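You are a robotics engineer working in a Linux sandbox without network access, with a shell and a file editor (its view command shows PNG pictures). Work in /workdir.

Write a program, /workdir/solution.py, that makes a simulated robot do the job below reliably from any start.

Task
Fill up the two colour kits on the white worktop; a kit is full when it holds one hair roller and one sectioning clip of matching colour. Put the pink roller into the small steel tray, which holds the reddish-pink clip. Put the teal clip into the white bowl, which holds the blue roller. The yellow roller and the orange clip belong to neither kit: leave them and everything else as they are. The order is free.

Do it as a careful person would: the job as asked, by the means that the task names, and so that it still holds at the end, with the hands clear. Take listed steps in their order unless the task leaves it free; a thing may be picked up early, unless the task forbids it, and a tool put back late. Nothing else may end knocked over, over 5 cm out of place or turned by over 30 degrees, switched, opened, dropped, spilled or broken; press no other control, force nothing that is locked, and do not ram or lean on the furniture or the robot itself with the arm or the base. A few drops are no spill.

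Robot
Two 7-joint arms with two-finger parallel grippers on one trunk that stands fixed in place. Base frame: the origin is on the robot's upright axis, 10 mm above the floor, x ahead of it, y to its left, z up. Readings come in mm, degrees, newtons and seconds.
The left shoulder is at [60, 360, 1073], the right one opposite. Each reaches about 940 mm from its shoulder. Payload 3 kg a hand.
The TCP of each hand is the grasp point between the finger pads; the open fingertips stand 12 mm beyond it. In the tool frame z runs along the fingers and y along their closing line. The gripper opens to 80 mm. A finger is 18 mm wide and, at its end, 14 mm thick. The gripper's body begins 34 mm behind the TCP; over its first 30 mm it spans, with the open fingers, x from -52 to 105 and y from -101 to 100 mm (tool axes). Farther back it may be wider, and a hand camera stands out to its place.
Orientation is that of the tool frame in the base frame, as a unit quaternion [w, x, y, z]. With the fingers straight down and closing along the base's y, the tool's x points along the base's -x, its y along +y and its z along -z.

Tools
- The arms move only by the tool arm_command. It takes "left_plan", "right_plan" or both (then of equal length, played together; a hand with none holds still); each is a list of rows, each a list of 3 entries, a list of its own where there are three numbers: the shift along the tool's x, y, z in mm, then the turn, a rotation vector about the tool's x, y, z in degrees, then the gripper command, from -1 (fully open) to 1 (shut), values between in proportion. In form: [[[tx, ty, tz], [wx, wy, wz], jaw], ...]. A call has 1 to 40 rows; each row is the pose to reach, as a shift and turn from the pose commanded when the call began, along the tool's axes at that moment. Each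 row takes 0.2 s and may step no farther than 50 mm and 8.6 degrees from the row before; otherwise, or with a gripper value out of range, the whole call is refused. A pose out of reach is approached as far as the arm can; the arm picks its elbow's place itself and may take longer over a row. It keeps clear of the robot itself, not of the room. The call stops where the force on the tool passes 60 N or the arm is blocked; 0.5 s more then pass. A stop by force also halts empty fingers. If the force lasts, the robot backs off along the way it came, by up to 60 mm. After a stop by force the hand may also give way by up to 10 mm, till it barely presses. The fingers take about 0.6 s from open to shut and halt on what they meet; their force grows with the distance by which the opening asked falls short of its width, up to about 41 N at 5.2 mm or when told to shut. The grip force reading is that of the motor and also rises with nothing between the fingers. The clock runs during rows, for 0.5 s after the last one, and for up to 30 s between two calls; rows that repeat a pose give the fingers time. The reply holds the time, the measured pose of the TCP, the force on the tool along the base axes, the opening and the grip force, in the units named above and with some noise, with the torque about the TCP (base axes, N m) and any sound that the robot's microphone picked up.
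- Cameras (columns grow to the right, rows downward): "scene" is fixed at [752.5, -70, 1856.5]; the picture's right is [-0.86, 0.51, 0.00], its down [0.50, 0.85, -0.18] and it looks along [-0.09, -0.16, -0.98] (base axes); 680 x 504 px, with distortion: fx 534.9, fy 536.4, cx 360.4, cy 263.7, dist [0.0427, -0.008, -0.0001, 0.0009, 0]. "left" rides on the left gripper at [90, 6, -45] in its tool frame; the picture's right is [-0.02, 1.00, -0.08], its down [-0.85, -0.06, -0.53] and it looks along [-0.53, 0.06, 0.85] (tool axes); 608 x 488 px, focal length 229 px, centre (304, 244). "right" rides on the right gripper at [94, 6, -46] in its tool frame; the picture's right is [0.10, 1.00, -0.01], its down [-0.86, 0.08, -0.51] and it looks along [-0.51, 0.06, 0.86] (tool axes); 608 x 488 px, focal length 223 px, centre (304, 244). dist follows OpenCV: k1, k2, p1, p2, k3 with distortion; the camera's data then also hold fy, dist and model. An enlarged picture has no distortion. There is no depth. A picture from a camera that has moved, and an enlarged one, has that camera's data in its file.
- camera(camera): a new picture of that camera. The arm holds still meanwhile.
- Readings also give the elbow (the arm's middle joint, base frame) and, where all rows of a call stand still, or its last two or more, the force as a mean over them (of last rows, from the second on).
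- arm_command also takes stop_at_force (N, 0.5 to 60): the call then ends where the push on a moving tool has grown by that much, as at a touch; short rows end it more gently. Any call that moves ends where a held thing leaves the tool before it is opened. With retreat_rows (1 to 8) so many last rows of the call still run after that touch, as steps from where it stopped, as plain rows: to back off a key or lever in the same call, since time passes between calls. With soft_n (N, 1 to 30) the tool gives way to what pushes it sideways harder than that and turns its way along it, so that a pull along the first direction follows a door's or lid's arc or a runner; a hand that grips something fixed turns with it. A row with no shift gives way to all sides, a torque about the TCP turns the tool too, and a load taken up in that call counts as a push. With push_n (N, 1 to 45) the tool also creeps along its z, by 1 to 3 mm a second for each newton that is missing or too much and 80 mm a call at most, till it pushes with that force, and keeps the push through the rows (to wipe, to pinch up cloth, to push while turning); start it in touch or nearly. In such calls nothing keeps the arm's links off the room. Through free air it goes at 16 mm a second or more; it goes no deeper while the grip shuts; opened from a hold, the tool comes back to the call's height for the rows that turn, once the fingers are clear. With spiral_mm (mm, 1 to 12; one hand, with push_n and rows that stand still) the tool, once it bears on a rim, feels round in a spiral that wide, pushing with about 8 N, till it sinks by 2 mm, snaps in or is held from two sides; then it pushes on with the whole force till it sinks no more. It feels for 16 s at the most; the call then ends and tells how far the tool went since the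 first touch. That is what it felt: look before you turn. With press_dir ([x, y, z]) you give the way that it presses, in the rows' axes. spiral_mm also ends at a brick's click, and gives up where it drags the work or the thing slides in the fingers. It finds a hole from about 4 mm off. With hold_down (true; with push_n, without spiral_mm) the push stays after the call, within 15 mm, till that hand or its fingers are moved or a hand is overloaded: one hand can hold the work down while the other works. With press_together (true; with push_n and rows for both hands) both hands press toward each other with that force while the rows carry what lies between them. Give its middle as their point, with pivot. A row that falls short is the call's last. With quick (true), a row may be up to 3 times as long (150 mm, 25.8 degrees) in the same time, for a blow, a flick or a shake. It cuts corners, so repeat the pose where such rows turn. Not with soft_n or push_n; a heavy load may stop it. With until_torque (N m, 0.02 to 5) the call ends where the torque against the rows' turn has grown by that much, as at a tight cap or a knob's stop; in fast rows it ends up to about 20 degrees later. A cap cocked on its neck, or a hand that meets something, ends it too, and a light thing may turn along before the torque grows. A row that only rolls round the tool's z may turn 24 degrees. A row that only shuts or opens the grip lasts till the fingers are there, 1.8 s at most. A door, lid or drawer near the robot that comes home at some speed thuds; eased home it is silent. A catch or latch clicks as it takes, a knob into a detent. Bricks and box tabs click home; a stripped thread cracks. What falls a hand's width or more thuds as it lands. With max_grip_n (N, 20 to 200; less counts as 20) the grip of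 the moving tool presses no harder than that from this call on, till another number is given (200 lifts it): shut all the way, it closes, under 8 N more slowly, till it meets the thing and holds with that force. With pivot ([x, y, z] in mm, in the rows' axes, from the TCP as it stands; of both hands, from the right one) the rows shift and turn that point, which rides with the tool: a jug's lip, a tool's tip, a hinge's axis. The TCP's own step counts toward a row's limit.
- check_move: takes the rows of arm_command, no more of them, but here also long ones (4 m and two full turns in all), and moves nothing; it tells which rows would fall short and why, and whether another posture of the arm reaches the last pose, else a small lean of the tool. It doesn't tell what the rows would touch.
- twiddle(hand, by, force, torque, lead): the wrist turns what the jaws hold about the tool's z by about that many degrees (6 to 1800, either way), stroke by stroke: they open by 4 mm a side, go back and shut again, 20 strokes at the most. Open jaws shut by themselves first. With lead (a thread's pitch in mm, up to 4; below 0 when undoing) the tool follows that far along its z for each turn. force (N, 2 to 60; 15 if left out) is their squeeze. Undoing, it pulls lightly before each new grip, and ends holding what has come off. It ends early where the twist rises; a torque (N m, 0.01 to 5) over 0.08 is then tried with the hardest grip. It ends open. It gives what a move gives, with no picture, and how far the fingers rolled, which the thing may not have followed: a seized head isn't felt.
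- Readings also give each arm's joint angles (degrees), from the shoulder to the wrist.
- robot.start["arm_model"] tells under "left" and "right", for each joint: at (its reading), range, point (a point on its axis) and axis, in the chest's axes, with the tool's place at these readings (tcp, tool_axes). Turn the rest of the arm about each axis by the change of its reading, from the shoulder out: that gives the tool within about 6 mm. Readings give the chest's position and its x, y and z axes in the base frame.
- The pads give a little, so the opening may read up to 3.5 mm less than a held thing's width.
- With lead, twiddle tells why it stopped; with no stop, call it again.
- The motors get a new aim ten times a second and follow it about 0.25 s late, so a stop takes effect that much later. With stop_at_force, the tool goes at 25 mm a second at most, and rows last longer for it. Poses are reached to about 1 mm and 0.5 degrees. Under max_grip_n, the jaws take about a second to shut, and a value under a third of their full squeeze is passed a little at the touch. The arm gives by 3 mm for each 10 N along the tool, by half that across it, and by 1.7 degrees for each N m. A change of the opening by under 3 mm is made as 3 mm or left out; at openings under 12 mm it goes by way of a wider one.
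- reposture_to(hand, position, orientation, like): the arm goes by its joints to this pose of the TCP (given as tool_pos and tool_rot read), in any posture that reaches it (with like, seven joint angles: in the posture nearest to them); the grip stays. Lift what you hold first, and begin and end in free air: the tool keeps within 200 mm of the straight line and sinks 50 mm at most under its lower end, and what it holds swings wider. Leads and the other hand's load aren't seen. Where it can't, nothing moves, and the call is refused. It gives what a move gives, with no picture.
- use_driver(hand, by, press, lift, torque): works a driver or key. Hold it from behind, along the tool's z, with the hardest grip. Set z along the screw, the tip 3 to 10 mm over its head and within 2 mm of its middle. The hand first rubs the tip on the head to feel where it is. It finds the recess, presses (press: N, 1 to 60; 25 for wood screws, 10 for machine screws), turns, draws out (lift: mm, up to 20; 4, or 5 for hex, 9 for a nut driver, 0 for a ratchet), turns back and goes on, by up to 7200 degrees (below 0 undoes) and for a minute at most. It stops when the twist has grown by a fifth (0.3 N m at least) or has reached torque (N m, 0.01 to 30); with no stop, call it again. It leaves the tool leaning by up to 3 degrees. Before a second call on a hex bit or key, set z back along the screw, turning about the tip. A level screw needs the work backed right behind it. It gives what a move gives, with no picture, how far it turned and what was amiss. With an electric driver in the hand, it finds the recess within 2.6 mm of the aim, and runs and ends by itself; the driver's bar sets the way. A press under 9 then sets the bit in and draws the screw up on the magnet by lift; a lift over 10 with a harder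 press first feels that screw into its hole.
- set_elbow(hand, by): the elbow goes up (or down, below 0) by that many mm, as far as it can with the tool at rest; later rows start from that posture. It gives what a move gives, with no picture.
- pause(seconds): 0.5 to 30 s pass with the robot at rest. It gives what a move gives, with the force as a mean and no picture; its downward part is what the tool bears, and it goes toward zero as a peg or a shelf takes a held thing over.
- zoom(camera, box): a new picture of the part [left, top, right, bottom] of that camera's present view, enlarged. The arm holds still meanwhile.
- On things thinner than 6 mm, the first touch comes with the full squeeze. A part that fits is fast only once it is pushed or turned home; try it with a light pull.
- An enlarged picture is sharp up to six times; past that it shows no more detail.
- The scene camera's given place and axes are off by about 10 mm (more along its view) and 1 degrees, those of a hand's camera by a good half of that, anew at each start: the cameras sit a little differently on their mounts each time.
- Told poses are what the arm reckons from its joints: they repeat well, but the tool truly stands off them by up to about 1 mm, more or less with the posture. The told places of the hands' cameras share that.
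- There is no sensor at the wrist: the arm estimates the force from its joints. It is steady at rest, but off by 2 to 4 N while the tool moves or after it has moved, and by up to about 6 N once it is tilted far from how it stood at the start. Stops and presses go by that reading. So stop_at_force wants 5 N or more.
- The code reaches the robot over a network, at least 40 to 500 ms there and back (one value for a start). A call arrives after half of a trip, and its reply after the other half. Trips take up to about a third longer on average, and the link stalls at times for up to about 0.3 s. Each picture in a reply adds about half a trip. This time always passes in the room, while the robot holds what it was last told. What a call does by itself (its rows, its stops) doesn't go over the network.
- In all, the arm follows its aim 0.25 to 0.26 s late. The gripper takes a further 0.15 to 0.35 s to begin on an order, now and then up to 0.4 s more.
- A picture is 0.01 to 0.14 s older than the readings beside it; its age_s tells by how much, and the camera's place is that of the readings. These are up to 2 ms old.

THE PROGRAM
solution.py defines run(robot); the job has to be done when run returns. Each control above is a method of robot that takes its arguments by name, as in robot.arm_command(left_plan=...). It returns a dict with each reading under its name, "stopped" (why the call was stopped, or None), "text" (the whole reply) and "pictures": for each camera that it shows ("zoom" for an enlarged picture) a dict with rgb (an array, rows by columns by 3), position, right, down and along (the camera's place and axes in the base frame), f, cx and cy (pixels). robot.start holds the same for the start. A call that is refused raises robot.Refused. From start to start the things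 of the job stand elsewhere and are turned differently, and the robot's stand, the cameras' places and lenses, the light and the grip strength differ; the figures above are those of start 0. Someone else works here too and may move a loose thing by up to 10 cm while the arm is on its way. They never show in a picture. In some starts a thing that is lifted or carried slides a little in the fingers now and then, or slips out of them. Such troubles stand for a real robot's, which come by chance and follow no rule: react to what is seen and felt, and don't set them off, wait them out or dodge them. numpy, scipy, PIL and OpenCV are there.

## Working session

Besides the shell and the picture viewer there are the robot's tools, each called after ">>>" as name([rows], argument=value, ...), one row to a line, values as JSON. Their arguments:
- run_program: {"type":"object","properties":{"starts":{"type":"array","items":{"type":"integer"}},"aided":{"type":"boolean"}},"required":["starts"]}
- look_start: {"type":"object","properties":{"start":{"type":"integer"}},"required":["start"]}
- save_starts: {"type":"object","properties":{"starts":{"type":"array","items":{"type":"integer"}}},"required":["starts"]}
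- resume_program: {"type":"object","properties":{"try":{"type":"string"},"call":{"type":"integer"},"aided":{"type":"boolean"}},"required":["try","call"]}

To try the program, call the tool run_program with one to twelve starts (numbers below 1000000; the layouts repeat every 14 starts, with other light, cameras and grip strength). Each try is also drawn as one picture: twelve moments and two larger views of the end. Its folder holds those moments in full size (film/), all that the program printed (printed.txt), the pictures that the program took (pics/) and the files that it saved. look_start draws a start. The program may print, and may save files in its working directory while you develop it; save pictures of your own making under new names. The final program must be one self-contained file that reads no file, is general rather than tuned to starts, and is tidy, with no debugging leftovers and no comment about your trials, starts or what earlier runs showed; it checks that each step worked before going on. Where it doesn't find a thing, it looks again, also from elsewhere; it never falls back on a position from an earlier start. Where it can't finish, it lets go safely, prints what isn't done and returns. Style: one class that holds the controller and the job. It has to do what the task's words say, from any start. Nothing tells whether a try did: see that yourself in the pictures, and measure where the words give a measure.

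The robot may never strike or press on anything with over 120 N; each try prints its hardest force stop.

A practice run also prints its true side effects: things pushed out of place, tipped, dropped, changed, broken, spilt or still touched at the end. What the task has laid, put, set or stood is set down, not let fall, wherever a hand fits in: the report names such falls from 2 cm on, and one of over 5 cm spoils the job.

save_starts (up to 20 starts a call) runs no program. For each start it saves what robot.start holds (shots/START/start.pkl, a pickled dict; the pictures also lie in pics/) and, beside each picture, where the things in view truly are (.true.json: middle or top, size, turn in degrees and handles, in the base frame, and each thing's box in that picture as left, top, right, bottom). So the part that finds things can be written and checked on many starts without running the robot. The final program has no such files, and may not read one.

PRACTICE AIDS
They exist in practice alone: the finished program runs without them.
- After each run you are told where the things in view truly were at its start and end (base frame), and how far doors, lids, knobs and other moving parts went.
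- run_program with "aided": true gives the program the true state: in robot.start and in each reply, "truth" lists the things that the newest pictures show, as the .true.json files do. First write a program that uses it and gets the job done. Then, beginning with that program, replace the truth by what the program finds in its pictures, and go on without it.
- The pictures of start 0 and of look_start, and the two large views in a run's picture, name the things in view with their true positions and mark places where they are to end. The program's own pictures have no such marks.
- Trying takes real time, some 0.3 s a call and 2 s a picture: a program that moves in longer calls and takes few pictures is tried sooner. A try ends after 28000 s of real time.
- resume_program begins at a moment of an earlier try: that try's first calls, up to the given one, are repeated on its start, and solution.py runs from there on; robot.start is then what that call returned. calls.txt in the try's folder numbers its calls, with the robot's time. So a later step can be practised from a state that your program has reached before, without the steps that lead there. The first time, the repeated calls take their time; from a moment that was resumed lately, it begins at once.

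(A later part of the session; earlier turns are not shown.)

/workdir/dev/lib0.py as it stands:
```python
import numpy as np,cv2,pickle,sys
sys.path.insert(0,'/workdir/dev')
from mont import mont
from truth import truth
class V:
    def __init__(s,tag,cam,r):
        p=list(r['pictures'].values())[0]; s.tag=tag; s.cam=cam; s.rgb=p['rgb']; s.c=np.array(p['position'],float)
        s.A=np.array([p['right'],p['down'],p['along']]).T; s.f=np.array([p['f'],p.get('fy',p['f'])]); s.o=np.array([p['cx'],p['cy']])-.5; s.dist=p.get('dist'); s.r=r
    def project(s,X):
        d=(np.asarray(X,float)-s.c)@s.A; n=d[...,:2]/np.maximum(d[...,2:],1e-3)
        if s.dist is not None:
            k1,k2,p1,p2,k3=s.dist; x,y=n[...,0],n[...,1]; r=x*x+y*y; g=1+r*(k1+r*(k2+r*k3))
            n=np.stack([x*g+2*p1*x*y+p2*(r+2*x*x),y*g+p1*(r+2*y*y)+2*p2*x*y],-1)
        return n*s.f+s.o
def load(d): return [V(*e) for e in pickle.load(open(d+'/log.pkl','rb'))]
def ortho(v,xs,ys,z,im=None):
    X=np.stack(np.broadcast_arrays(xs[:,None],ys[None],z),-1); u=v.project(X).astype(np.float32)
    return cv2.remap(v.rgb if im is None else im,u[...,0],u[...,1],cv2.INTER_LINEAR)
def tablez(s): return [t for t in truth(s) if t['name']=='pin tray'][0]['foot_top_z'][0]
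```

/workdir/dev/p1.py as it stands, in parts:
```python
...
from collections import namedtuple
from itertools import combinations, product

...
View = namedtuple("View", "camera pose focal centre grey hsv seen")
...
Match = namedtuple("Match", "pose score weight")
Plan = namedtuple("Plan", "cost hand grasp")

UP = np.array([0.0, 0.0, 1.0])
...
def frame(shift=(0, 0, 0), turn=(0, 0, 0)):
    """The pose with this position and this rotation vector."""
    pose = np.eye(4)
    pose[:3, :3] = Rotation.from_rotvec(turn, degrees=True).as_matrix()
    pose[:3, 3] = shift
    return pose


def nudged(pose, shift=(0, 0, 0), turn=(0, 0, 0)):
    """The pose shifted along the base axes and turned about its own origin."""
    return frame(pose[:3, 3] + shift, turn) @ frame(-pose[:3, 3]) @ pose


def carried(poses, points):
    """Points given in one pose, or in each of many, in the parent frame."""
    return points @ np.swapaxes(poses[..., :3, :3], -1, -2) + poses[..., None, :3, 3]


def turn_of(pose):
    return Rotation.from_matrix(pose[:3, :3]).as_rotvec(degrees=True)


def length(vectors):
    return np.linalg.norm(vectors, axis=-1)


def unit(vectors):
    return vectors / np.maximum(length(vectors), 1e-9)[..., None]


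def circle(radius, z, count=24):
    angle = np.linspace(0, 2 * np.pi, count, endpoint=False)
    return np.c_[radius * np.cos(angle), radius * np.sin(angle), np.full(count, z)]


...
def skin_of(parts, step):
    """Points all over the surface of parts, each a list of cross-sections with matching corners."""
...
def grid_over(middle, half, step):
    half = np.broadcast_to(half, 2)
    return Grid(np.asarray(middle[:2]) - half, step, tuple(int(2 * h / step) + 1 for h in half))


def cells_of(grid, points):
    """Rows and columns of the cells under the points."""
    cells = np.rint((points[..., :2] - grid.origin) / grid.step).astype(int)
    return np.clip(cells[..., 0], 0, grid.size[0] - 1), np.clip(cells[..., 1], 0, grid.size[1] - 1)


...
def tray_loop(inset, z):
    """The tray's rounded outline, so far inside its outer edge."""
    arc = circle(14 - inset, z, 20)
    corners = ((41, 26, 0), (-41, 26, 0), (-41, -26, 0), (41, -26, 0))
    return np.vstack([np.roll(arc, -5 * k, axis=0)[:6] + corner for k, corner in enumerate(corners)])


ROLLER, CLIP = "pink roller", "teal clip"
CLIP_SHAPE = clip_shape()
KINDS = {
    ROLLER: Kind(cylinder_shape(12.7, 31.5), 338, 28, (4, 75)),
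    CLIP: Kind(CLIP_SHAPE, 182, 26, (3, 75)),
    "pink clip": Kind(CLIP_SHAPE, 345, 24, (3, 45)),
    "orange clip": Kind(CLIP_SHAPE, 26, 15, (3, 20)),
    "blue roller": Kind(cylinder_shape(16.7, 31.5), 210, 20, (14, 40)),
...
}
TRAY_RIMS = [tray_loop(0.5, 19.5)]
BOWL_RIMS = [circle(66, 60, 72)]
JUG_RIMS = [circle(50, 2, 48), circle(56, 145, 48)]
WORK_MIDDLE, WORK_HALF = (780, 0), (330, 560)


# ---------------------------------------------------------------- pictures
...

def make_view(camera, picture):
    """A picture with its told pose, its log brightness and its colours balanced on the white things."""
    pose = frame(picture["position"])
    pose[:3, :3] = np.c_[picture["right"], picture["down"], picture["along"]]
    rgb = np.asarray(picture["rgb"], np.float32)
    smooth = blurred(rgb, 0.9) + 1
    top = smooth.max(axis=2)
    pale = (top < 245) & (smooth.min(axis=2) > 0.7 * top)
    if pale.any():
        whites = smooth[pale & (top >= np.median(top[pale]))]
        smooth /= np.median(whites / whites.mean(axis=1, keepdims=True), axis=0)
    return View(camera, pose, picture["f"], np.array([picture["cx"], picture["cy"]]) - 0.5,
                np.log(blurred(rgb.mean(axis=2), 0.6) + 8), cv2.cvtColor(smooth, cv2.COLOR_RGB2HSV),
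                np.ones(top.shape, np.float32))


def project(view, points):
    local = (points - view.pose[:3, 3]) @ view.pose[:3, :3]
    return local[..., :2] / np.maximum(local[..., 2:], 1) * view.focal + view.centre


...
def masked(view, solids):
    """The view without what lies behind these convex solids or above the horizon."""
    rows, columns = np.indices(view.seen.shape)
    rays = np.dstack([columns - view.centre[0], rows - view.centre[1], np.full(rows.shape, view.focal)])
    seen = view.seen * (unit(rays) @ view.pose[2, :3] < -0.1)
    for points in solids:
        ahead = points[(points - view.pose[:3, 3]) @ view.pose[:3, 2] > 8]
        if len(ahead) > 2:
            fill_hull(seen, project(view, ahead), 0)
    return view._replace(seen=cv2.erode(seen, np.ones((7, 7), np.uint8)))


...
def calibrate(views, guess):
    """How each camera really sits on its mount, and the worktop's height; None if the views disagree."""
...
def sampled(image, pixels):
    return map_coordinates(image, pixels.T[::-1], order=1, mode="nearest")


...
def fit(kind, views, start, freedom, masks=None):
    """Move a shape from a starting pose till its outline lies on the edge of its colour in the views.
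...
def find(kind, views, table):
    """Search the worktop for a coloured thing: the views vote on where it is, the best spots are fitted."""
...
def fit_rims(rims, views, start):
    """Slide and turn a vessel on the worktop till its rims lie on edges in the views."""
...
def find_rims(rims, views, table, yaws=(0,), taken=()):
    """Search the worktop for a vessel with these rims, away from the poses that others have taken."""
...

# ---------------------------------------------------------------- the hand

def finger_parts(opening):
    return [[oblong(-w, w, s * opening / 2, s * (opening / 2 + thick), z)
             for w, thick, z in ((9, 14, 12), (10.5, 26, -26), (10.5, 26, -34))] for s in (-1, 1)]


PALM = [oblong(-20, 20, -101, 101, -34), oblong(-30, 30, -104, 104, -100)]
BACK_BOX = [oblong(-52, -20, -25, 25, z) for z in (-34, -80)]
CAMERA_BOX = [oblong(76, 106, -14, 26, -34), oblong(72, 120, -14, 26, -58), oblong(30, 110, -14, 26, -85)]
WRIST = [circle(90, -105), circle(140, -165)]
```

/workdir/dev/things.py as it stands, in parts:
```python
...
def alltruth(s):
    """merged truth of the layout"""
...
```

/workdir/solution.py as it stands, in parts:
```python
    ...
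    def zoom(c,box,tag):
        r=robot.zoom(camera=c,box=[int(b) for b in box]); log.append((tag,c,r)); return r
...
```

```bash
cd /workdir/dev; sed -i 's/tray_loop(0.5, 19.5)/tray_loop(2.4, 19.5)/' p1.py; python3 - <<'E'
s=open('p1.py').read()
s=s.replace('''ROLLER, CLIP = "pink roller", "teal clip"
''','''ROLLER, CLIP, TRAY, BOWL = "pink roller", "teal clip", "steel tray", "white bowl"
KITS = {ROLLER: (TRAY, "pink clip"), CLIP: (BOWL, "blue roller")}
''')
s=s.replace('''TRAY_RIMS = [tray_loop(2.4, 19.5)]
BOWL_RIMS = [circle(66, 60, 72)]
JUG_RIMS = [circle(50, 2, 48), circle(56, 145, 48)]
''','''RIMS = {
    TRAY: [tray_loop(2.4, 19.5)],
    BOWL: [circle(66, 60, 72)],
    "jug": [circle(50, 2, 48), circle(56, 145, 48)],
}
BOWL_PROFILE = ((42, 0), (68, 60), (64, 60), (60, 40), (57, 30), (53, 20), (48, 10), (39, 4))
SKINS = {name: kind.shape.skin for name, kind in KINDS.items()}
SKINS[TRAY] = skin_of([[tray_loop(*ring) for ring in ((6, 0), (0, 20), (2, 20), (9, 6))]], 1.5)
SKINS[BOWL] = SKINS["black bowl"] = skin_of([[circle(*ring, 48) for ring in BOWL_PROFILE]], 2)
SKINS["bottle"] = skin_of([[circle(31, 130), circle(18, 150)]], 2)
SKINS["jug"] = skin_of([[circle(66, 144), circle(66, 146)]], 2)
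''')
s=s.replace('''Plan = namedtuple("Plan", "cost hand grasp")
''','''Choice = namedtuple("Choice", "cost pose opening")
Relief = namedtuple("Relief", "grid tight wide")
''')
s+='''BODY_PARTS = [PALM, BACK_BOX, CAMERA_BOX, WRIST]
BODY_SOLIDS = [skin_of([part], 14) for part in BODY_PARTS[:3]] + [skin_of([WRIST], 30)]
BODY_POINTS = np.vstack(BODY_SOLIDS)
JOINT_BALL = np.vstack([circle(65, -75, 8), circle(100, 0, 12), circle(65, 75, 8)])
SIDES = {"right": -1, "left": 1}
DOWN = frame(turn=(0, 180, 0))
OPEN, SHUT = 80, 0
NO_CHOICE = Choice(np.inf, None, None)

# Places of the right hand as x, y, z, lean about x, lean about y, yaw; the left hand mirrors them.
REST = (400, -430, 1180, 11, -16, 35)
LOOKOUTS = ((590, -230, 1170, 0, -12, 10), (620, -90, 1140, 0, 8, -25), (640, -120, 1170, -10, -10, 90),
            (650, -60, 1150, 0, -32, 180), (600, -200, 1130, 0, -28, 135))


def tool_pose(place):
    return frame(place[:3], (place[3], place[4], 0)) @ frame(turn=(0, 0, place[5])) @ DOWN


def mirrored(hand, place):
    flip = -SIDES[hand]
    return tool_pose(np.multiply(place, (1, flip, 1, flip, 1, flip)))


def way_up(pose):
    """Straight up, as far as that keeps a thing midway between the fingers."""
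    return unit(UP - pose[2, 1] * pose[:3, 1])


def over(values, limit):
    return np.maximum(values - limit, 0)


def posture(shoulder, side, poses):
    """For tool poses: the wrist's place, its bend, and how far its roll is from mid-range."""
    along = poses[..., :3, 2]
    wrist = flange = poses[..., :3, 3] - 207 * along
    for _ in range(3):
        reach = wrist - shoulder
        span = length(reach)
        fold = np.arccos(np.clip((393 ** 2 + span ** 2 - 327 ** 2) / (2 * 393 * span), -1, 1))
        pitch = (np.arcsin(reach[..., 2] / span) - fold - np.radians(12))[..., None]
        forearm = unit(reach * (1, 1, 0)) * np.cos(pitch) + UP * np.sin(pitch)
        inline = np.sum(forearm * along, axis=-1)
        back = unit(inline[..., None] * along - forearm)
        wrist = flange + 88 * back
    roll = side * np.arctan2(np.sum(back * poses[..., :3, 1], axis=-1), np.sum(back * poses[..., :3, 0], axis=-1))
    return wrist, np.degrees(np.arccos(np.clip(inline, -1, 1))), np.abs((np.degrees(roll) + 225) % 360 - 180)


def strain(shoulder, side, poses):
    """How awkward each tool pose is for the arm; infinite where it is out of reach."""
    wrist, bend, roll = posture(shoulder, side, poses)
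    span = length(wrist - shoulder)
    lean = np.degrees(np.arccos(np.clip(-poses[..., 2, 2], -1, 1)))
    cost = ((lean / 45) ** 2 + (over(span, 670) / 25) ** 2 + (over(roll, 130) / 20) ** 2
            + (over(25, bend) / 10) ** 2)
    return np.where((lean < 44) & (span > 330) & (span < 704) & (roll < 155) & (bend > 10), cost, np.inf)


# ---------------------------------------------------------------- planning

def relief_of(things, table):
    """Height maps of the things: a tight one for the fingers, a widened one for the hand's body."""
    grid = grid_over(WORK_MIDDLE, np.add(WORK_HALF, 120), 1)
    heights = np.full(grid.size, table, np.float32)
    for name, pose in things.items():
        points = carried(pose, SKINS[name])
        np.maximum.at(heights, cells_of(grid, points), points[:, 2])
    tight = cv2.morphologyEx(heights, cv2.MORPH_CLOSE, np.ones((3, 3), np.uint8))
    tight = cv2.dilate(tight, cv2.getStructuringElement(cv2.MORPH_CROSS, (3, 3)))
    wide = cv2.dilate(tight, cv2.getStructuringElement(cv2.MORPH_ELLIPSE, (13, 13)))
    for _ in range(12):
        wide = np.maximum(wide, cv2.dilate(wide, cv2.getStructuringElement(cv2.MORPH_ELLIPSE, (5, 5))) - 4)
    return Relief(grid, tight, wide)


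def headroom(grid, heights, poses, points):
    """For each pose, the least height of its points over a height map."""
    points = carried(poses, points)
    return (points[..., 2] - heights[cells_of(grid, points)]).min(axis=-1)


@lru_cache(maxsize=None)
def finger_points(opening):
    return skin_of(finger_parts(opening), 4)


def crowding(relief, poses):
    """How near the hand's body comes to anything; infinite where it would touch."""
    room = headroom(relief.grid, relief.wide, poses, BODY_POINTS)
    return np.where(room > 3, 4 * (over(18, room) / 15) ** 2 + over(50, room) / 100, np.inf)


def cheapest(costs, judge, opening):
    """The best of many poses. They are judged in batches, in the order of what they cost so far."""
    order, best = np.argsort(costs), NO_CHOICE
    for first in range(0, np.isfinite(costs).sum(), 40):
        batch = order[first:first + 40]
        if costs[batch[0]] >= best.cost:
            break
        extra, poses = judge(batch)
        k = np.argmin(costs[batch] + extra)
        best = min(best, Choice(costs[batch[k]] + extra[k], poses[k], opening), key=lambda c: c.cost)
    return best


def raised(poses, lifts):
    poses = poses.copy()
    poses[..., 2, 3] += lifts
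    return poses


def grips_on(name):
    """Ways to hold the thing: the tool's pose in the thing's axes, the width held, and a cost."""
    def grip(place, lift, spin, tilt):
        return frame((place, 0, lift), (0, 0, spin)) @ frame(turn=(0, tilt, 0)) @ DOWN

    if name == ROLLER:
        across = [(grip(place, 5, 0, tilt), 26, abs(place) / 100)
                  for place in (-19, 0, 19) for tilt in range(-70, 71, 5) if place * tilt > 0 or abs(tilt) < 45]
        return across + [(grip(0, 4, 90, 0), 63, 6)]
    grips = []
    for place, spin, tilt in product((-32, -16, -4, 7), (0, 180), range(-40, 41, 10)):
        lift = np.dot((12, 9), (np.cos(np.radians(tilt)), abs(np.sin(np.radians(tilt))))) - 5
        grips.append((grip(place, lift, spin, tilt), 12, (place / 20) ** 2))
    return grips


@lru_cache(maxsize=None)
def twins_of(name):
    """Turns that leave the thing nearly the same to the fingers, and what each costs."""
    if name == ROLLER:
        twins = [(frame(turn=(spin, 0, 0)) @ frame(turn=(0, 0, flip)), 0)
                 for spin in range(0, 360, 5) for flip in (0, 180)]
    else:
        twins = [(frame(turn=(face + spin, 0, 0)), (spin / 10) ** 2)
                 for face in range(0, 360, 90) for spin in range(-15, 16, 5)]
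    return tuple(np.array(column) for column in zip(*twins))


def choose_grasp(arm, relief, name, pose, grip, width):
    """The best tool pose for taking the thing with this grip. Closing at a skew turns it straight."""
    twins, twin_costs = twins_of(name)
    best = NO_CHOICE
    for skew in (0, 20, -20, 38, -38, 55, -55):
        opening = round((width + 14) / np.cos(np.radians(skew)) + 18 * abs(np.tan(np.radians(skew))))
        if opening > OPEN or best.cost < abs(skew) / 6:
            break
        tools = nudged(pose, turn=(0, 0, skew)) @ twins @ grip
        slant = np.abs(tools[:, 2, 1])
        costs = np.where(slant < 0.45, strain(*arm, tools) + twin_costs + abs(skew) / 6 + 30 * slant ** 2, np.inf)

        def judge(batch):
            fingers = finger_points(opening)
            lifts = over(1.2, headroom(relief.grid, relief.tight, tools[batch], fingers))
            poses = raised(tools[batch], lifts)
            close = headroom(relief.grid, relief.wide, poses, fingers) < 0
            return np.where(lifts < 5, crowding(relief, poses) + (lifts / 2.5) ** 2 + close, np.inf), poses

        best = min(best, cheapest(costs, judge, opening), key=lambda c: c.cost)
    return best


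def beds_for(name, things, relief):
    """Poses in which the thing may be lowered into its vessel, resting on what is there, and their costs."""
    vessel, skin = things[KITS[name][0]], SKINS[name][::3]
    beds, costs = [], []
    if name == ROLLER:
        for side in (-1, 1):
            lanes = np.array([vessel @ frame((x, side * y, 0)) for x in range(-13, 14, 2) for y in range(24)])
            rests = sum(-headroom(relief.grid, relief.tight, lanes, skin * (1, k, k)) for k in (1, 1.15, 1.3)) / 3
            for slope in range(-35, 36, 5):
                beds.append(lanes[rests.argmin()] @ frame(turn=(0, slope, 0)))
                costs.append(over(rests.min(), 18) / 3)
    else:
        mate = things.get(KITS[name][1], vessel)
        for yaw, slope in product(range(0, 360, 15), (-10, 0, 10, 20)):
            bed = frame(vessel[:3, 3], (0, 0, yaw)) @ frame((-1.5 - 0.15 * slope, 0, 0), (0, slope, 0))
            beds.append(bed)
            costs.append(5 * (bed[:3, 0] @ mate[:3, 0]) ** 4 + ((slope - 7) / 15) ** 2)
    beds = np.array(beds)
    return raised(beds, 1 - headroom(relief.grid, relief.tight, beds, skin)), np.array(costs)


def choose_release(arm, relief, name, beds, grip, width):
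    """The best tool pose for letting the thing go: as low as the opened fingers allow."""
    (beds, bed_costs), (twins, twin_costs) = beds, twins_of(name)
    opening = round(min(max(width + 8, 22), OPEN))
    tools = (beds[:, None] @ (twins @ grip)).reshape(-1, 4, 4)
    heights = np.repeat(beds[:, 2, 3] - beds[:, 2, 3].min(), len(twins))
    costs = (bed_costs[:, None] + twin_costs).ravel() + heights / 5
    upright = tools[:, 2, 2] < -0.7
    tools, costs = tools[upright], costs[upright]

    def judge(batch):
        lifts = over(1.5, headroom(relief.grid, relief.tight, tools[batch], finger_points(opening)))
        lifts = np.maximum(lifts, over(6, headroom(relief.grid, relief.wide, tools[batch], BODY_POINTS)))
        poses = raised(tools[batch], lifts)
        return np.where(lifts < 28, crowding(relief, poses) + lifts / 4 + (over(lifts, 12) / 3) ** 2, np.inf), poses

    return cheapest(costs + strain(*arm, tools), judge, opening)


def settled(name, pose, table):
    """The pose set exactly on the worktop, if the thing seems to lie or stand on it."""
    axis = pose[:3, 0]
    if name == ROLLER:
        aim = np.sign(axis[2]) * UP if abs(axis[2]) > 0.7 else unit(axis * (1, 1, 0))
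    else:
        axis = pose[:3, 2]
        aim = np.sign(axis[2]) * UP
    level = nudged(pose, turn=np.degrees(np.cross(axis, aim)))
    gap = carried(level, SKINS[name])[:, 2].min() - table
    flat = axis @ aim > 0.98 and abs(level[2, 0] - pose[2, 0]) < 0.06
    return raised(level, -gap) if flat and gap < 4 else pose


def lies_in(name, pose, vessel):
    """Whether the thing's middle is well within its vessel's rim and its foot well below it."""
    local = np.linalg.inv(vessel) @ pose
    foot = carried(local, SKINS[name])[:, 2].min()
    if name == ROLLER:
        return abs(local[0, 3]) < 42 and abs(local[1, 3]) < 30 and foot < 13
    return length(local[:2, 3]) < 45 and foot < 48


# ---------------------------------------------------------------- the robot and the job

class KitFiller:
    """Drives the robot through the job. A step that goes amiss raises RuntimeError and is tried anew."""

    def __init__(self, robot):
        self.robot = robot
        self.readings = robot.start
        self.lenses = robot.start["pictures"]
        chest = np.array(robot.start["chest position"])
        self.arms = {hand: (chest + robot.start["arm_model"][hand]["point"][0], side)
                     for hand, side in SIDES.items()}
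        self.brackets = {hand: np.linalg.inv(self.tool(hand)) @ camera_pose(self.lenses[hand]) for hand in SIDES}
        self.mounts = {camera: np.eye(4) for camera in self.lenses}
        self.openings = dict.fromkeys(SIDES, OPEN)
        self.table = None
        self.things = {}
        self.relief = None
        self.load = None

    # Moving

    def tool(self, hand):
        pose = frame(self.readings[hand + "_tool_pos"])
        pose[:3, :3] = Rotation.from_quat(np.roll(self.readings[hand + "_tool_rot"], -1)).as_matrix()
        return pose

    def width(self, hand):
        return self.readings[hand + "_gripper_width"]

    def place_of(self, hand, pose):
        """A tool pose as position, lean and yaw, with the yaw taken the way that the wrist can roll."""
        shoulder, side = self.arms[hand]
        lean = unit(np.cross(-UP, pose[:3, 2])) * np.degrees(np.arccos(min(-pose[2, 2], 1)))
        yaw = turn_of(frame(turn=-lean) @ pose @ DOWN)[2]
        middle = np.angle((pose[:2, 3] - shoulder[:2]) @ (1, 1j), deg=True) - 45 * side
        return np.r_[pose[:3, 3], lean[:2], middle + (yaw - middle + 180) % 360 - 180]

    def follow(self, hand, poses, **options):
        """Pass through the poses, one to a row. Returns why the arm was stopped, or None."""
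        jaw = 1 - 2 * self.openings[hand] / OPEN
        for first in range(0, len(poses), 40):
            steps = np.linalg.inv(self.tool(hand)) @ np.array(poses[first:first + 40])
            rows = [[step[:3, 3].tolist(), turn_of(step).tolist(), jaw] for step in steps]
            self.readings = self.robot.arm_command(**{hand + "_plan": rows}, max_grip_n=20, **options)
            if self.readings["stopped"]:
                return self.readings["stopped"]
        return None

    def line(self, hand, start, goal, step):
        """Poses from one pose to another, at most so many mm apart."""
        a, b = self.place_of(hand, start), self.place_of(hand, goal)
        count = int(max(length((b - a)[:3]) / step, length((b - a)[3:]) / min(step, 7))) + 1
        return [tool_pose(place) for place in np.linspace(a, b, count + 1)[1:]]

    def go(self, hand, stations, step, **options):
        """Move by way of these poses and make sure of arriving."""
        stations = [self.tool(hand), *stations]
        poses = [pose for a, b in zip(stations, stations[1:]) for pose in self.line(hand, a, b, step)]
        stopped = self.follow(hand, poses + poses[-1:], **options)
        miss = np.linalg.inv(stations[-1]) @ self.tool(hand)
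        if stopped or length(miss[:3, 3]) > 12 or length(turn_of(miss)) > 4:
            raise RuntimeError(f"the {hand} hand did not arrive: {stopped or 'it fell short'}")

    def travel(self, hand, goal):
        """Go to a pose, rising over whatever stands between."""
        start, stations = self.tool(hand), []
        if self.relief:
            way = np.array([start, *self.line(hand, start, goal, 8)])
            low = [finger_points(round(self.width(hand)))]
            if self.load and self.load.hand == hand:
                low.append(carried(np.linalg.inv(self.load.grip), SKINS[self.load.name][::3]))
            room = headroom(self.relief.grid, self.relief.wide, way, np.vstack([BODY_POINTS, *low]))
            if room.min() < 15:
                cruise = (way[:, 2, 3] - room).max() + 20
                stations = [raised(pose, over(cruise, pose[2, 3])) for pose in (start, goal)]
        self.go(hand, [*stations, goal], 25 if self.load else 40)

    def lower(self, hand, goal):
        """Come down to a pose slowly, ready to stop at a touch."""
        near = nudged(goal, 8 * way_up(goal))
        poses = self.line(hand, self.tool(hand), near, 5) + self.line(hand, near, goal, 2)
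        stopped = self.follow(hand, poses + [goal], stop_at_force=8)
        if length(self.tool(hand)[:3, 3] - goal[:3, 3]) > 4:
            raise RuntimeError(f"the {hand} hand did not get down: {stopped or 'it fell short'}")

    def rise(self, hand, height):
        start = self.tool(hand)
        clear = nudged(start, 15 * way_up(start))
        self.follow(hand, self.line(hand, start, clear, 5) + self.line(hand, clear, raised(clear, height - 15), 15))

    def set_fingers(self, hand, opening):
        self.openings[hand] = opening
        self.follow(hand, [self.tool(hand)] * 4)

    def rest(self, hand):
        pose = mirrored(hand, REST)
        if length(self.tool(hand)[:3, 3] - pose[:3, 3]) > 20:
            self.travel(hand, pose)

    # Seeing

    def robot_solids(self, camera):
        """Convex point clouds that cover the parts of the robot that this camera may see."""
        solids = []
        for hand, arm in self.arms.items():
            tool = self.tool(hand)
            fingers = [np.vstack(part) for part in finger_parts(self.width(hand))]
            solids += [carried(tool, solid) for solid in fingers + BODY_SOLIDS[:1 if camera == hand else None]]
            if camera != hand:
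                joints = [tool[:3, 3] - 200 * tool[:3, 2], posture(*arm, tool)[0],
                          self.readings[hand + "_elbow"], arm[0]]
                solids += [np.vstack([JOINT_BALL + a, JOINT_BALL + b]) for a, b in zip(joints, joints[1:])]
        return solids

    def shoot(self, camera, point=None, radius=None):
        """A whole picture, or one enlarged around a point, and the robot's parts as they then stood."""
        if point is None:
            picture = self.robot.camera(camera=camera)["pictures"][camera]
            return [(make_view(camera, picture), self.robot_solids(camera))]
        lens = self.lenses[camera]
        pose = self.tool(camera) @ self.brackets[camera] if camera in SIDES else camera_pose(lens)
        local = carried(np.linalg.inv(pose @ self.mounts[camera]), np.array([point]))[0]
        size = np.array(lens["rgb"].shape[1::-1])
        middle = local[:2] / max(local[2], 1) * lens["f"] + (lens["cx"], lens["cy"])
        half = size / size[1] * radius * lens["f"] * length(local) / max(local[2], 1) ** 2
        half = np.clip(half, size / 12, size / 2)
        if np.any(np.abs(middle - size / 2) > size / 2 + half / 2):
            return []
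        middle = np.clip(middle, half, size - half)
        box = np.rint(np.r_[middle - half, middle + half]).astype(int).tolist()
        picture = self.robot.zoom(camera=camera, box=box)["pictures"]["zoom"]
        return [(make_view(camera, picture), self.robot_solids(camera))]

    def developed(self, shots):
        return [masked(view._replace(pose=view.pose @ self.mounts[view.camera]), solids) for view, solids in shots]

    def look(self, hand, point, radius):
        """This hand's whole view, and close views of a point from the other two cameras."""
        others = [shot for camera in self.lenses if camera != hand for shot in self.shoot(camera, point, radius)]
        return self.developed(self.shoot(hand) + others)

    def survey(self):
        """Look the worktop over from many sides, and from others again till the job's things are found."""
        shots = []
        for shift in ((0, 0, 0), (-50, -110, 30), (-70, 50, 60)):
            for hand in SIDES:
                self.rest(hand)
            for y in (-260, 0, 260):
                shots += self.shoot("scene", np.array([WORK_MIDDLE[0], y, self.table or USUAL_WORKTOP]), 220)
            for hand in SIDES:
                shots += self.shoot(hand)
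                for place in LOOKOUTS:
                    self.travel(hand, mirrored(hand, np.add(place, (*shift, 0, 0, 0))))
                    shots += self.shoot(hand)
                self.rest(hand)
            if self.table is None:
                self.mounts, self.table = calibrate(self.developed(shots), USUAL_WORKTOP) or (self.mounts, None)
            if self.table is not None:
                self.things = find_all(self.developed(shots), self.table)
                self.relief = relief_of(self.things, self.table)
                held = {self.load.name} if self.load else set()
                if {ROLLER, CLIP, TRAY, BOWL} <= set(self.things) | held:
                    return

    def refit(self, name, views):
        """Measure the thing anew where it was last seen. It must still be there."""
        old = self.things[name]
        match = fit(KINDS[name], views, old, np.diag([3, 3, 0, 0, 0, 4])[:, [0, 1, 5]])
        if match.score < 0.3 or length(match.pose[:3, 3] - old[:3, 3]) > 12:
            raise RuntimeError(f"the {name} is no longer where it was")
        self.things[name] = match.pose
        return match.pose @ np.linalg.inv(old)

    def check_vessel(self, name, views):
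        match = fit_rims(RIMS[name], views, self.things[name])
        if match.score < 0.25 or length(match.pose[:3, 3] - self.things[name][:3, 3]) > 4:
            raise RuntimeError(f"the {name} is no longer where it was")

    def check_load(self, views=None):
        """Make sure that the thing is still held and, given views, measure how it sits in the fingers."""
        name, hand, grip, width = self.load
        if self.width(hand) < 0.3 * width:
            raise RuntimeError(f"the {name} is not in the fingers")
        if views:
            tool = self.tool(hand)
            freedom = np.kron(np.eye(2), tool[:3, :3]) * (4, 0.3, 4, 1, 8, 2)
            match = fit(KINDS[name], views, tool @ np.linalg.inv(grip), freedom)
            if match.score > 0.3:
                self.load = self.load._replace(grip=np.linalg.inv(match.pose) @ tool)

    # The job

    def plan(self, name):
        """The hand, grasp and grip with which the thing can both be taken and be set down."""
        self.relief = relief_of({k: pose for k, pose in self.things.items() if k != name}, self.table)
        beds = beds_for(name, self.things, self.relief)
        options = []
        for hand, (grip, width, cost) in product(SIDES, grips_on(name)):
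            grasp = choose_grasp(self.arms[hand], self.relief, name, self.things[name], grip, width)
            options.append((cost + grasp.cost, hand, grasp, grip, width))
        least, best = np.inf, None
        for cost, hand, grasp, grip, width in sorted(options, key=lambda option: option[0]):
            if cost < least:
                cost += choose_release(self.arms[hand], self.relief, name, beds, grip, width).cost
            if cost < least:
                least, best = cost, (hand, grasp, width)
        if best is None:
            raise RuntimeError(f"no clear way to take the {name} and set it down")
        return best

    def take(self, name):
        hand, grasp, width = self.plan(name)
        goal = grasp.pose
        self.openings[hand] = OPEN
        self.travel(hand, nudged(goal, 55 * way_up(goal)))
        goal = self.refit(name, self.look(hand, self.things[name][:3, 3], 90)) @ goal
        self.openings[hand] = grasp.opening
        self.go(hand, [nudged(goal, 35 * way_up(goal))], 5)
        self.refit(name, self.developed(self.shoot(hand)))
        self.lower(hand, goal)
        self.refit(name, self.developed(self.shoot(hand)))
        self.set_fingers(hand, SHUT)
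        if not -5 < self.width(hand) - width < 8:
            raise RuntimeError(f"the fingers did not close on the {name}")
        self.load = Load(name, hand, pinched(np.linalg.inv(self.things[name]) @ self.tool(hand)), width)
        self.rise(hand, 45)
        self.check_load(self.look(hand, self.tool(hand)[:3, 3], 90))

    def put(self, name):
        hand, (vessel, _) = self.load.hand, KITS[name]
        self.relief = relief_of({k: pose for k, pose in self.things.items() if k != name}, self.table)
        beds = beds_for(name, self.things, self.relief)

        def release():
            choice = choose_release(self.arms[hand], self.relief, name, beds, self.load.grip, self.width(hand))
            if choice is NO_CHOICE:
                raise RuntimeError(f"no clear way to set the {name} down")
            return choice

        self.travel(hand, raised(release().pose, 50))
        views = self.look(hand, self.things[vessel][:3, 3] + 50 * UP, 110)
        self.check_load(views)
        self.check_vessel(vessel, views)
        choice = release()
        self.go(hand, [raised(choice.pose, 45), raised(choice.pose, 25)], 10)
        self.check_load()
        self.lower(hand, choice.pose)
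        self.let_go(hand, choice.opening)
        return hand

    def let_go(self, hand, opening):
        self.set_fingers(hand, opening)
        self.load = None
        self.rise(hand, 60)
        self.openings[hand] = OPEN

    def inspect(self, name, hand):
        """Back away from the vessel, looking into it on the way, and see where the thing has come to lie."""
        vessel, mate = KITS[name]
        self.relief = relief_of({k: pose for k, pose in self.things.items() if k != name}, self.table)
        shots = []
        for _ in range(2):
            tool = self.tool(hand)
            self.travel(hand, nudged(tool, 40 * UP + 25 * unit(self.arms[hand][0] - tool[:3, 3])))
            shots += self.shoot(hand)
        self.rest(hand)
        views = self.developed(shots + self.shoot("scene", self.things[vessel][:3, 3] + 30 * UP, 110))
        for thing in (name, mate):
            match = find(KINDS[thing], views, self.table)
            if match.score > 0.2:
                self.things[thing] = match.pose
        self.relief = relief_of(self.things, self.table)
        if not self.done(name):
            raise RuntimeError(f"the {name} is not seen in the {vessel}")

    def done(self, name):
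        vessel = KITS[name][0]
        return {name, vessel} <= set(self.things) and lies_in(name, self.things[name], self.things[vessel])

    def recover(self):
        """After a setback: free the hands unless they carry something, lift them, and look again."""
        if self.load and self.width(self.load.hand) < 0.3 * self.load.width:
            self.load = None
        for hand in SIDES:
            low = self.table is not None and self.tool(hand)[2, 3] < self.table + 100
            if self.load and self.load.hand == hand:
                self.rise(hand, 40)
            elif low:
                self.let_go(hand, min(max(self.width(hand) + 10, 22), OPEN))
            else:
                self.openings[hand] = OPEN
        self.survey()

    def fill(self, name):
        missing = {name, KITS[name][0]} - set(self.things) - ({name} if self.load else set())
        if missing:
            raise RuntimeError("not found: " + ", ".join(sorted(missing)))
        if not self.load:
            self.take(name)
        self.inspect(name, self.put(name))

    def run(self):
        self.survey()
        for name in KITS:
            for _ in range(5):
                if self.done(name) and not self.load:
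                    break
                try:
                    self.fill(name)
                except RuntimeError as setback:
                    print(f"Looking again: {setback}.")
                    self.recover()
        for name, (vessel, _) in KITS.items():
            if not self.done(name):
                print(f"Not done: the {name} is not in the {vessel}.")


def run(robot):
    KitFiller(robot).run()
'''
s=s.replace("from itertools import","from functools import lru_cache\nfrom itertools import")
s=s.replace('''Relief = namedtuple(''','''Load = namedtuple("Load", "name hand grip width")
Relief = namedtuple(''')
s=s.replace('''WORK_MIDDLE, WORK_HALF = (780, 0), (330, 560)
''','''WORK_MIDDLE, WORK_HALF = (780, 0), (330, 560)
USUAL_WORKTOP = 905
''')
s=s.replace('''def make_view(camera, picture):
    """A picture with its told pose, its log brightness and its colours balanced on the white things."""
    pose = frame(picture["position"])
    pose[:3, :3] = np.c_[picture["right"], picture["down"], picture["along"]]
''','''def camera_pose(picture):
    pose = frame(picture["position"])
    pose[:3, :3] = np.c_[picture["right"], picture["down"], picture["along"]]
    return pose


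def make_view(camera, picture):
    """A picture with its told pose, its log brightness and its colours balanced on the white things."""
''').replace('return View(camera, pose, picture["f"]','return View(camera, camera_pose(picture), picture["f"]')
s=s.replace('''

# ---------------------------------------------------------------- the hand
''','''

def brightness(views, bowl):
    """How much lighter than its surroundings a bowl's inside looks, as a logarithm."""
    contrasts = []
    for view in views:
        inner, outer = (project(view, carried(bowl, ring)) for ring in (circle(50, 60), circle(130, 0)))
        inner, outer = inner[sampled(view.seen, inner) > 0.9], outer[sampled(view.seen, outer) > 0.9]
        if len(inner) and len(outer):
            contrasts.append(np.median(sampled(view.grey, inner)) - np.median(sampled(view.grey, outer)))
    return np.median(contrasts or [0])


def find_all(views, table):
    """The poses of all the known things that the views show."""
    things = {}
    for name, kind in KINDS.items():
        match = find(kind, views, table)
        if match.score > 0.22:
            things[name] = settled(name, match.pose, table) if name in KITS else match.pose
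    if "bottle cap" in things:
        things["bottle"] = frame(np.r_[things["bottle cap"][:2, 3], table])
    tray = find_rims(RIMS[TRAY], views, table, range(0, 180, 4))
    if tray.score > 0.45:
        things[TRAY] = tray.pose
    bowls = []
    for _ in range(2):
        bowl = find_rims(RIMS[BOWL], views, table, taken=bowls)
        bowls.append(bowl.pose)
        if bowl.score > 0.28:
            things.setdefault(BOWL if brightness(views, bowl.pose) > -0.6 else "black bowl", bowl.pose)
    jug = find_rims(RIMS["jug"], views, table, taken=things.values())
    if jug.score > 0.16:
        things["jug"] = jug.pose
    return things


# ---------------------------------------------------------------- the hand
''')
s=s.replace('''def lies_in(name''','''def pinched(grip):
    """The grip as it is once the closing fingers have pushed the thing straight and to their middle."""
    held = np.linalg.inv(grip)
    axis = held[:3, 0]
    aim = unit(axis * ((0, 1, 0) if abs(axis[1]) > 0.9 else (1, 0, 1)))
    turn = unit(np.cross(axis, aim)) * np.degrees(np.arccos(min(axis @ aim, 1)))
    pinch = held[:3, 3] - (held[:3, 3] @ axis) * axis
    return np.linalg.inv(frame(pinch * (1, 0, 1), turn) @ frame(-pinch) @ held)


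def lies_in(name''')
s=s.replace("cv2.erode(seen, np.ones((7, 7), np.uint8)))","cv2.erode(seen, np.ones((7, 7), np.uint8), borderValue=0))")
open('core.py','w').write(s)
E
cat > tail.py <<'E'


# ======== development only
import pickle, time, traceback, functools
_LOG = open('notes.txt', 'w'); _CALLS = []; _T = [0]
np.set_printoptions(precision=1, suppress=True, linewidth=200)
def _note(*a): print('%6.1f' % _T[0], *a, file=_LOG, flush=True)
def _ps(P):
    if P is None: return 'None'
    return '%s yaw %.1f pitch %.1f zup %.2f' % (P[:3, 3], np.degrees(np.arctan2(P[1, 0], P[0, 0])), np.degrees(np.arcsin(np.clip(P[2, 0], -1, 1))), P[2, 2])
def _truth(name, P):
    tr = next((c[2].get('truth') for c in _CALLS[::-1] if c[2].get('truth')), None)
    key = 'sectioning clip' if 'clip' in name else 'hair roller' if 'roller' in name else 'pin tray' if 'tray' in name else 'tint bowl' if 'bowl' in name else '???'
    c = [t for t in tr or [] if key in t['name']]
    if not c or P is None: return ''
    t = min(c, key=lambda t: length(P[:3, 3] - t['centre'])); p = np.array(t['centre']); a = np.radians(t['yaw'])
    if 'clip' in name: p = p + 5.8 * np.array([np.sin(a), -np.cos(a), 0])
    return '| err %s true yaw %s tilt %s' % (P[:3, 3] - p, t['yaw'], t['tilt'])
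class _Proxy:
    def __init__(s, r): s._r = r; s.start = r.start; s.Refused = r.Refused
    def __getattr__(s, n):
        def f(**k):
            r = getattr(s._r, n)(**k); _CALLS.append((n, k, r)); _T[0] = r.get('time', _T[0])
            if n == 'arm_command':
                h = 'left' if 'left_plan' in k else 'right'
                extra = [l for l in r['text'].split('\n') if not l.startswith(('left_', 'right_', 'chest', 'time', 'left joints', 'right joints'))]
                _note('  #%d' % len(_CALLS), h, len(k[h + '_plan']), 'rows ->', _K[0].place_of(h, _toolof(r, h)), 'w', r[h + '_gripper_width'], 'g', r[h + '_grip_force'], 'F', r[h + '_ft_force'], 'q', np.round(r[h + '_joint angles']).astype(int), r['stopped'] or '', extra or '')
            return r
        return f
def _toolof(r, h):
    P = frame(r[h + '_tool_pos']); P[:3, :3] = Rotation.from_quat(np.roll(r[h + '_tool_rot'], -1)).as_matrix(); return P
_K = [None]; _depth = [0]
def _wrap(name, show):
    f = globals()[name]
    def g(*a, **k):
        t = time.process_time(); _depth[0] += 1
        try: r = f(*a, **k)
        finally: _depth[0] -= 1
        if not _depth[0]: _note(name, show(a, r), '(%.1fs)' % (time.process_time() - t))
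        return r
    globals()[name] = g
def _kn(a): return next((n for n, k in KINDS.items() if k.shape is a[0].shape and abs(k.hue - a[0].hue) < 40), '?')
def _rn(a): return next(n for n, k in RIMS.items() if k is a[0])
_sm = lambda nm: lambda a, r: '%s %s score %.2f w %.1f %s' % (nm(a), _ps(r.pose), r.score, r.weight, _truth(nm(a), r.pose))
for _n in ('fit', 'find'): _wrap(_n, _sm(_kn))
for _n in ('fit_rims', 'find_rims'): _wrap(_n, _sm(_rn))
_wrap('calibrate', lambda a, r: r and r[1])
def _wm(name):
    f = getattr(KitFiller, name)
    def g(s, *a, **k):
        _note('>', name, *[x for x in a if isinstance(x, str)], *[s.place_of(a[0], x) for x in a if isinstance(x, np.ndarray) and x.shape == (4, 4)]); t = time.process_time()
        try: r = f(s, *a, **k)
        except RuntimeError as e: _note('! ', name, e); raise
        if name == 'plan': _note('plan', r[0], 'cost %.1f' % r[1].cost, s.place_of(r[0], r[1].pose), r[1].opening, '(%.1fs)' % (time.process_time() - t)); _S.append((dict(s.things), s.table, s.mounts))
        return r
    setattr(KitFiller, name, g)
_S = []
for _n in ('plan', 'put', 'inspect', 'recover', 'lower'): _wm(_n)
def run(robot):
    k = _K[0] = KitFiller(_Proxy(robot))
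    try: k.run()
    finally: pickle.dump((robot.start, _CALLS, _S), open('log.pkl', 'wb'))
E
cat > t10.py <<'E'
import time,sys,pickle
from core import *
from things import alltruth,tablez
np.set_printoptions(precision=1,suppress=True,linewidth=200)
def scene(s):
    T=alltruth(s); z=tablez(s); th={}
    for n,t in T.items():
        P=frame(t['centre'],(0,0,t['yaw']))@frame(turn=(0,t['tilt'] if t['tilt']>1 else 0,0))
        if n in('tray','white bowl','black bowl','jug'): P[2,3]=z
        if n=='lid': th['bottle']=frame([*t['centre'][:2],z]); n='bottle cap'; P=P@frame(turn=(0,90,0))
        th[{'tray':TRAY}.get(n,n)]=P
    if 'pink clip' not in th or th['pink clip'][2,3]<z+12: th['pink clip']=th[TRAY]@frame((-19.5,2.5,20.5),(0,11,0))
    th.setdefault('blue roller',raised(th[BOWL],21.5))
    return th,z
class R: pass
def mk(s):
    r=R(); r.start=pickle.load(open(f'../shots/{s}/start.pkl','rb')); k=KitFiller(r); k.things,k.table=scene(s); return k
def show(k,n):
    t=time.time()
    try: hand,g,w=k.plan(n)
    except RuntimeError as e: print('   ',e); return
    t=time.time()-t; grip=pinched(np.linalg.inv(k.things[n])@g.pose); R_=k.relief
    c=choose_release(k.arms[hand],R_,n,beds_for(n,k.things,R_),grip,w)
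    if c.pose is None: print('    no release'); return
    L=np.linalg.inv(k.things[KITS[n][0]])@c.pose@np.linalg.inv(grip); po=posture(*k.arms[hand],c.pose)
    print('   ',n[5:9],hand[0],'%.1f'%g.cost,np.rint(k.place_of(hand,g.pose)[2:]-[k.table,0,0,0]),g.opening,'room %.0f'%headroom(R_.grid,R_.wide,g.pose,BODY_POINTS),'| %.1f'%c.cost,np.rint(k.place_of(hand,c.pose)[2:]-[k.table,0,0,0]),'room %.0f'%headroom(R_.grid,R_.wide,c.pose,BODY_POINTS),'span %.0f roll %.0f'%(length(po[0]-k.arms[hand][0]),po[2]),'at',np.rint(L[:3,3]),'ypr',np.rint(Rotation.from_matrix(L[:3,:3]).as_euler('ZYX',degrees=True)),'%.1fs'%t)
if __name__=='__main__':
  for s in range(14):
    k=mk(s); print(s,end='')
    for n in KITS: show(k,n)
E
time python3 -c "import core"; python3 t10.py
```

```text
0    roll r 0.9 [ 51.  40.  -4. -96.] 40 room 44 | 5.6 [ 47.  -3. -26. -28.] room 19 span 583 roll 108 at [ -9. -23.  35.] ypr [-180.   25.   75.] 0.4s
    clip r 0.4 [15.  9. -5. 61.] 26 room 17 | 1.7 [55. 19. -5. 75.] room 20 span 691 roll 18 at [-1. -3. 48.] ypr [63. 10. -0.] 1.1s
1    roll r 0.6 [ 51. -35.  -5.  99.] 40 room 49 | 4.7 [ 44.   9. -31.  -9.] room 19 span 668 roll 84 at [ -9. -21.  32.] ypr [180.  25.  10.] 0.4s
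    clip l 0.3 [ 15.  -1. -10.  -6.] 26 room 21 | 1.6 [ 54.  -6.  -9. -60.] room 13 span 674 roll 1 at [ 1. -1. 46.] ypr [119.   0.   5.] 1.1s
2    roll l 0.6 [  51.    5.  -35. -171.] 40 room 49 | 5.2 [ 45.   3. -32. -21.] room 18 span 613 roll 82 at [-11. -22.  33.] ypr [180.  25.  90.] 0.4s
    clip l 0.2 [  14.   -0.    0. -112.] 26 room 35 | 0.4 [ 53.  -0.  -0. -75.] room 27 span 647 roll 9 at [ 0.  1. 46.] ypr [-92.   0.   0.] 1.0s
3    roll r 0.4 [ 18.   4. -15.  14.] 40 room 23 | 4.2 [41.  5.  5. -2.] room 24 span 676 roll 67 at [-11. -22.  30.] ypr [ -0. -20.  -5.] 1.3s
    clip l 0.0 [ 13.  -0.  -0. -20.] 26 room 47 | 0.5 [ 52.  -0.  -0. -75.] room 26 span 644 roll 11 at [-0. -1. 45.] ypr [84.  0.  0.] 0.9s
4    roll r 0.6 [ 51.  34.   8. -76.] 40 room 49 | 5.0 [ 44.  12. -29.   4.] room 17 span 641 roll 72 at [-13. -21.  32.] ypr [180.  25. 110.] 0.4s
    clip l 0.2 [15.  5. -8. 33.] 26 room 30 | 0.9 [ 54. -10.  -5. -90.] room 19 span 677 roll 34 at [ 0.  1. 46.] ypr [-90.   0.  -5.] 1.2s
5    roll l 0.9 [ 51. -11. -33. -18.] 40 room 18 | 5.2 [  40.   15.  -37. -158.] room 19 span 640 roll 45 at [-11. -23.  30.] ypr [180.  15.   5.] 0.4s
    clip l 0.5 [  16.   19.   -6. -106.] 26 room 18 | 0.8 [ 58.   9.   5. -60.] room 22 span 673 roll 9 at [-1.  3. 48.] ypr [-68.  10.   0.] 1.3s
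6    roll l 0.9 [  51.   -4.  -40. -186.] 40 room 38 | 4.9 [ 44.   9. -26. -11.] room 21 span 667 roll 86 at [ -9. -22.  32.] ypr [180.  25. -40.] 0.4s
    clip r 3.6 [15. 10. -1. 82.] 34 room 25 | 0.5 [54. 10. -0. 90.] room 25 span 672 roll 19 at [-0. -1. 46.] ypr [78.  0.  0.] 1.7s
7    roll r 0.4 [19. -4. 20. 12.] 40 room 33 | 4.7 [ 36.   4.  -9. 202.] room 12 span 672 roll 135 at [-13. -22.  28.] ypr [180.  10.   0.] 1.6s
    clip l 0.2 [ 15.  10.   2. -78.] 26 room 37 | 3.6 [  55.    0.  -14. -134.] room 14 span 695 roll 64 at [-1. -1. 47.] ypr [57.  0. 10.] 1.0s
8    roll r 0.9 [ 50. -18. -36. 153.] 40 room 43 | 5.0 [ 45.   5. -25.   2.] room 20 span 585 roll 65 at [-13. -22.  33.] ypr [180.  25.  70.] 0.4s
    clip l 1.8 [16. -7. 19. 20.] 26 room 10 | 1.9 [ 56. -11.  -2.  74.] room 19 span 693 roll 137 at [-1. -3. 46.] ypr [73. 10.  5.] 1.4s
9    roll r 0.6 [51. -9. 34. 15.] 40 room 49 | 5.2 [ 45.  -1. -31. -20.] room 20 span 617 roll 106 at [-11. -22.  32.] ypr [-180.   25.   85.] 0.4s
    clip l 6.6 [ 19.   0. -14. -44.] 26 room 8 | 0.9 [  58.  -11.   -2. -105.] room 19 span 647 roll 45 at [ 0.  1. 46.] ypr [-109.    0.    5.] 1.9s
10    roll r 0.7 [ 19.  25.  16. -58.] 40 room 22 | 4.7 [ 41.   7. -11. 168.] room 21 span 684 roll 113 at [-13. -22.  30.] ypr [  0. -20. -10.] 1.2s
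    clip r 0.5 [ 15.  -9.  -4. -69.] 26 room 30 | 2.7 [ 54.  14. -14.  45.] room 19 span 694 roll 15 at [-2. -2. 47.] ypr [51. 10.  0.] 0.9s
11    roll r 0.7 [51. 30. -1. 89.] 40 room 27 | 5.4 [ 44.   6. -35. 174.] room 23 span 456 roll 119 at [-13. -21.  32.] ypr [180.  25.   5.] 0.3s
    clip r 1.5 [ 17.   3. -11. -12.] 26 room 15 | 0.6 [56. 10.  5. 90.] room 21 span 656 roll 32 at [-0. -1. 46.] ypr [85.  0.  0.] 1.4s
12    roll r 0.6 [ 51. -14. -32. 156.] 40 room 49 | 5.4 [ 44.   7. -31. -13.] room 20 span 660 roll 88 at [-11. -22.  32.] ypr [180.  25.  10.] 0.4s
    clip l 0.2 [ 15.  -1. -10.  -7.] 26 room 30 | 2.6 [ 54. -10. -10. -91.] room 16 span 693 roll 33 at [ 0. -1. 46.] ypr [99.  0. 10.] 1.1s
13    roll r 0.2 [21. 11. -4. 68.] 40 room 32 | 4.1 [ 39.   5.  -1. -15.] room 17 span 668 roll 77 at [-11. -21.  30.] ypr [180.  15.   5.] 1.1s
    clip r 0.3 [ 15.  -1. -10.  -5.] 26 room 30 | 1.2 [ 54.  14. -14.  45.] room 20 span 680 roll 20 at [-1. -3. 47.] ypr [63. 10.  0.] 1.1s
real	0m0.796s
user	0m0.876s
sys	0m0.079s
```

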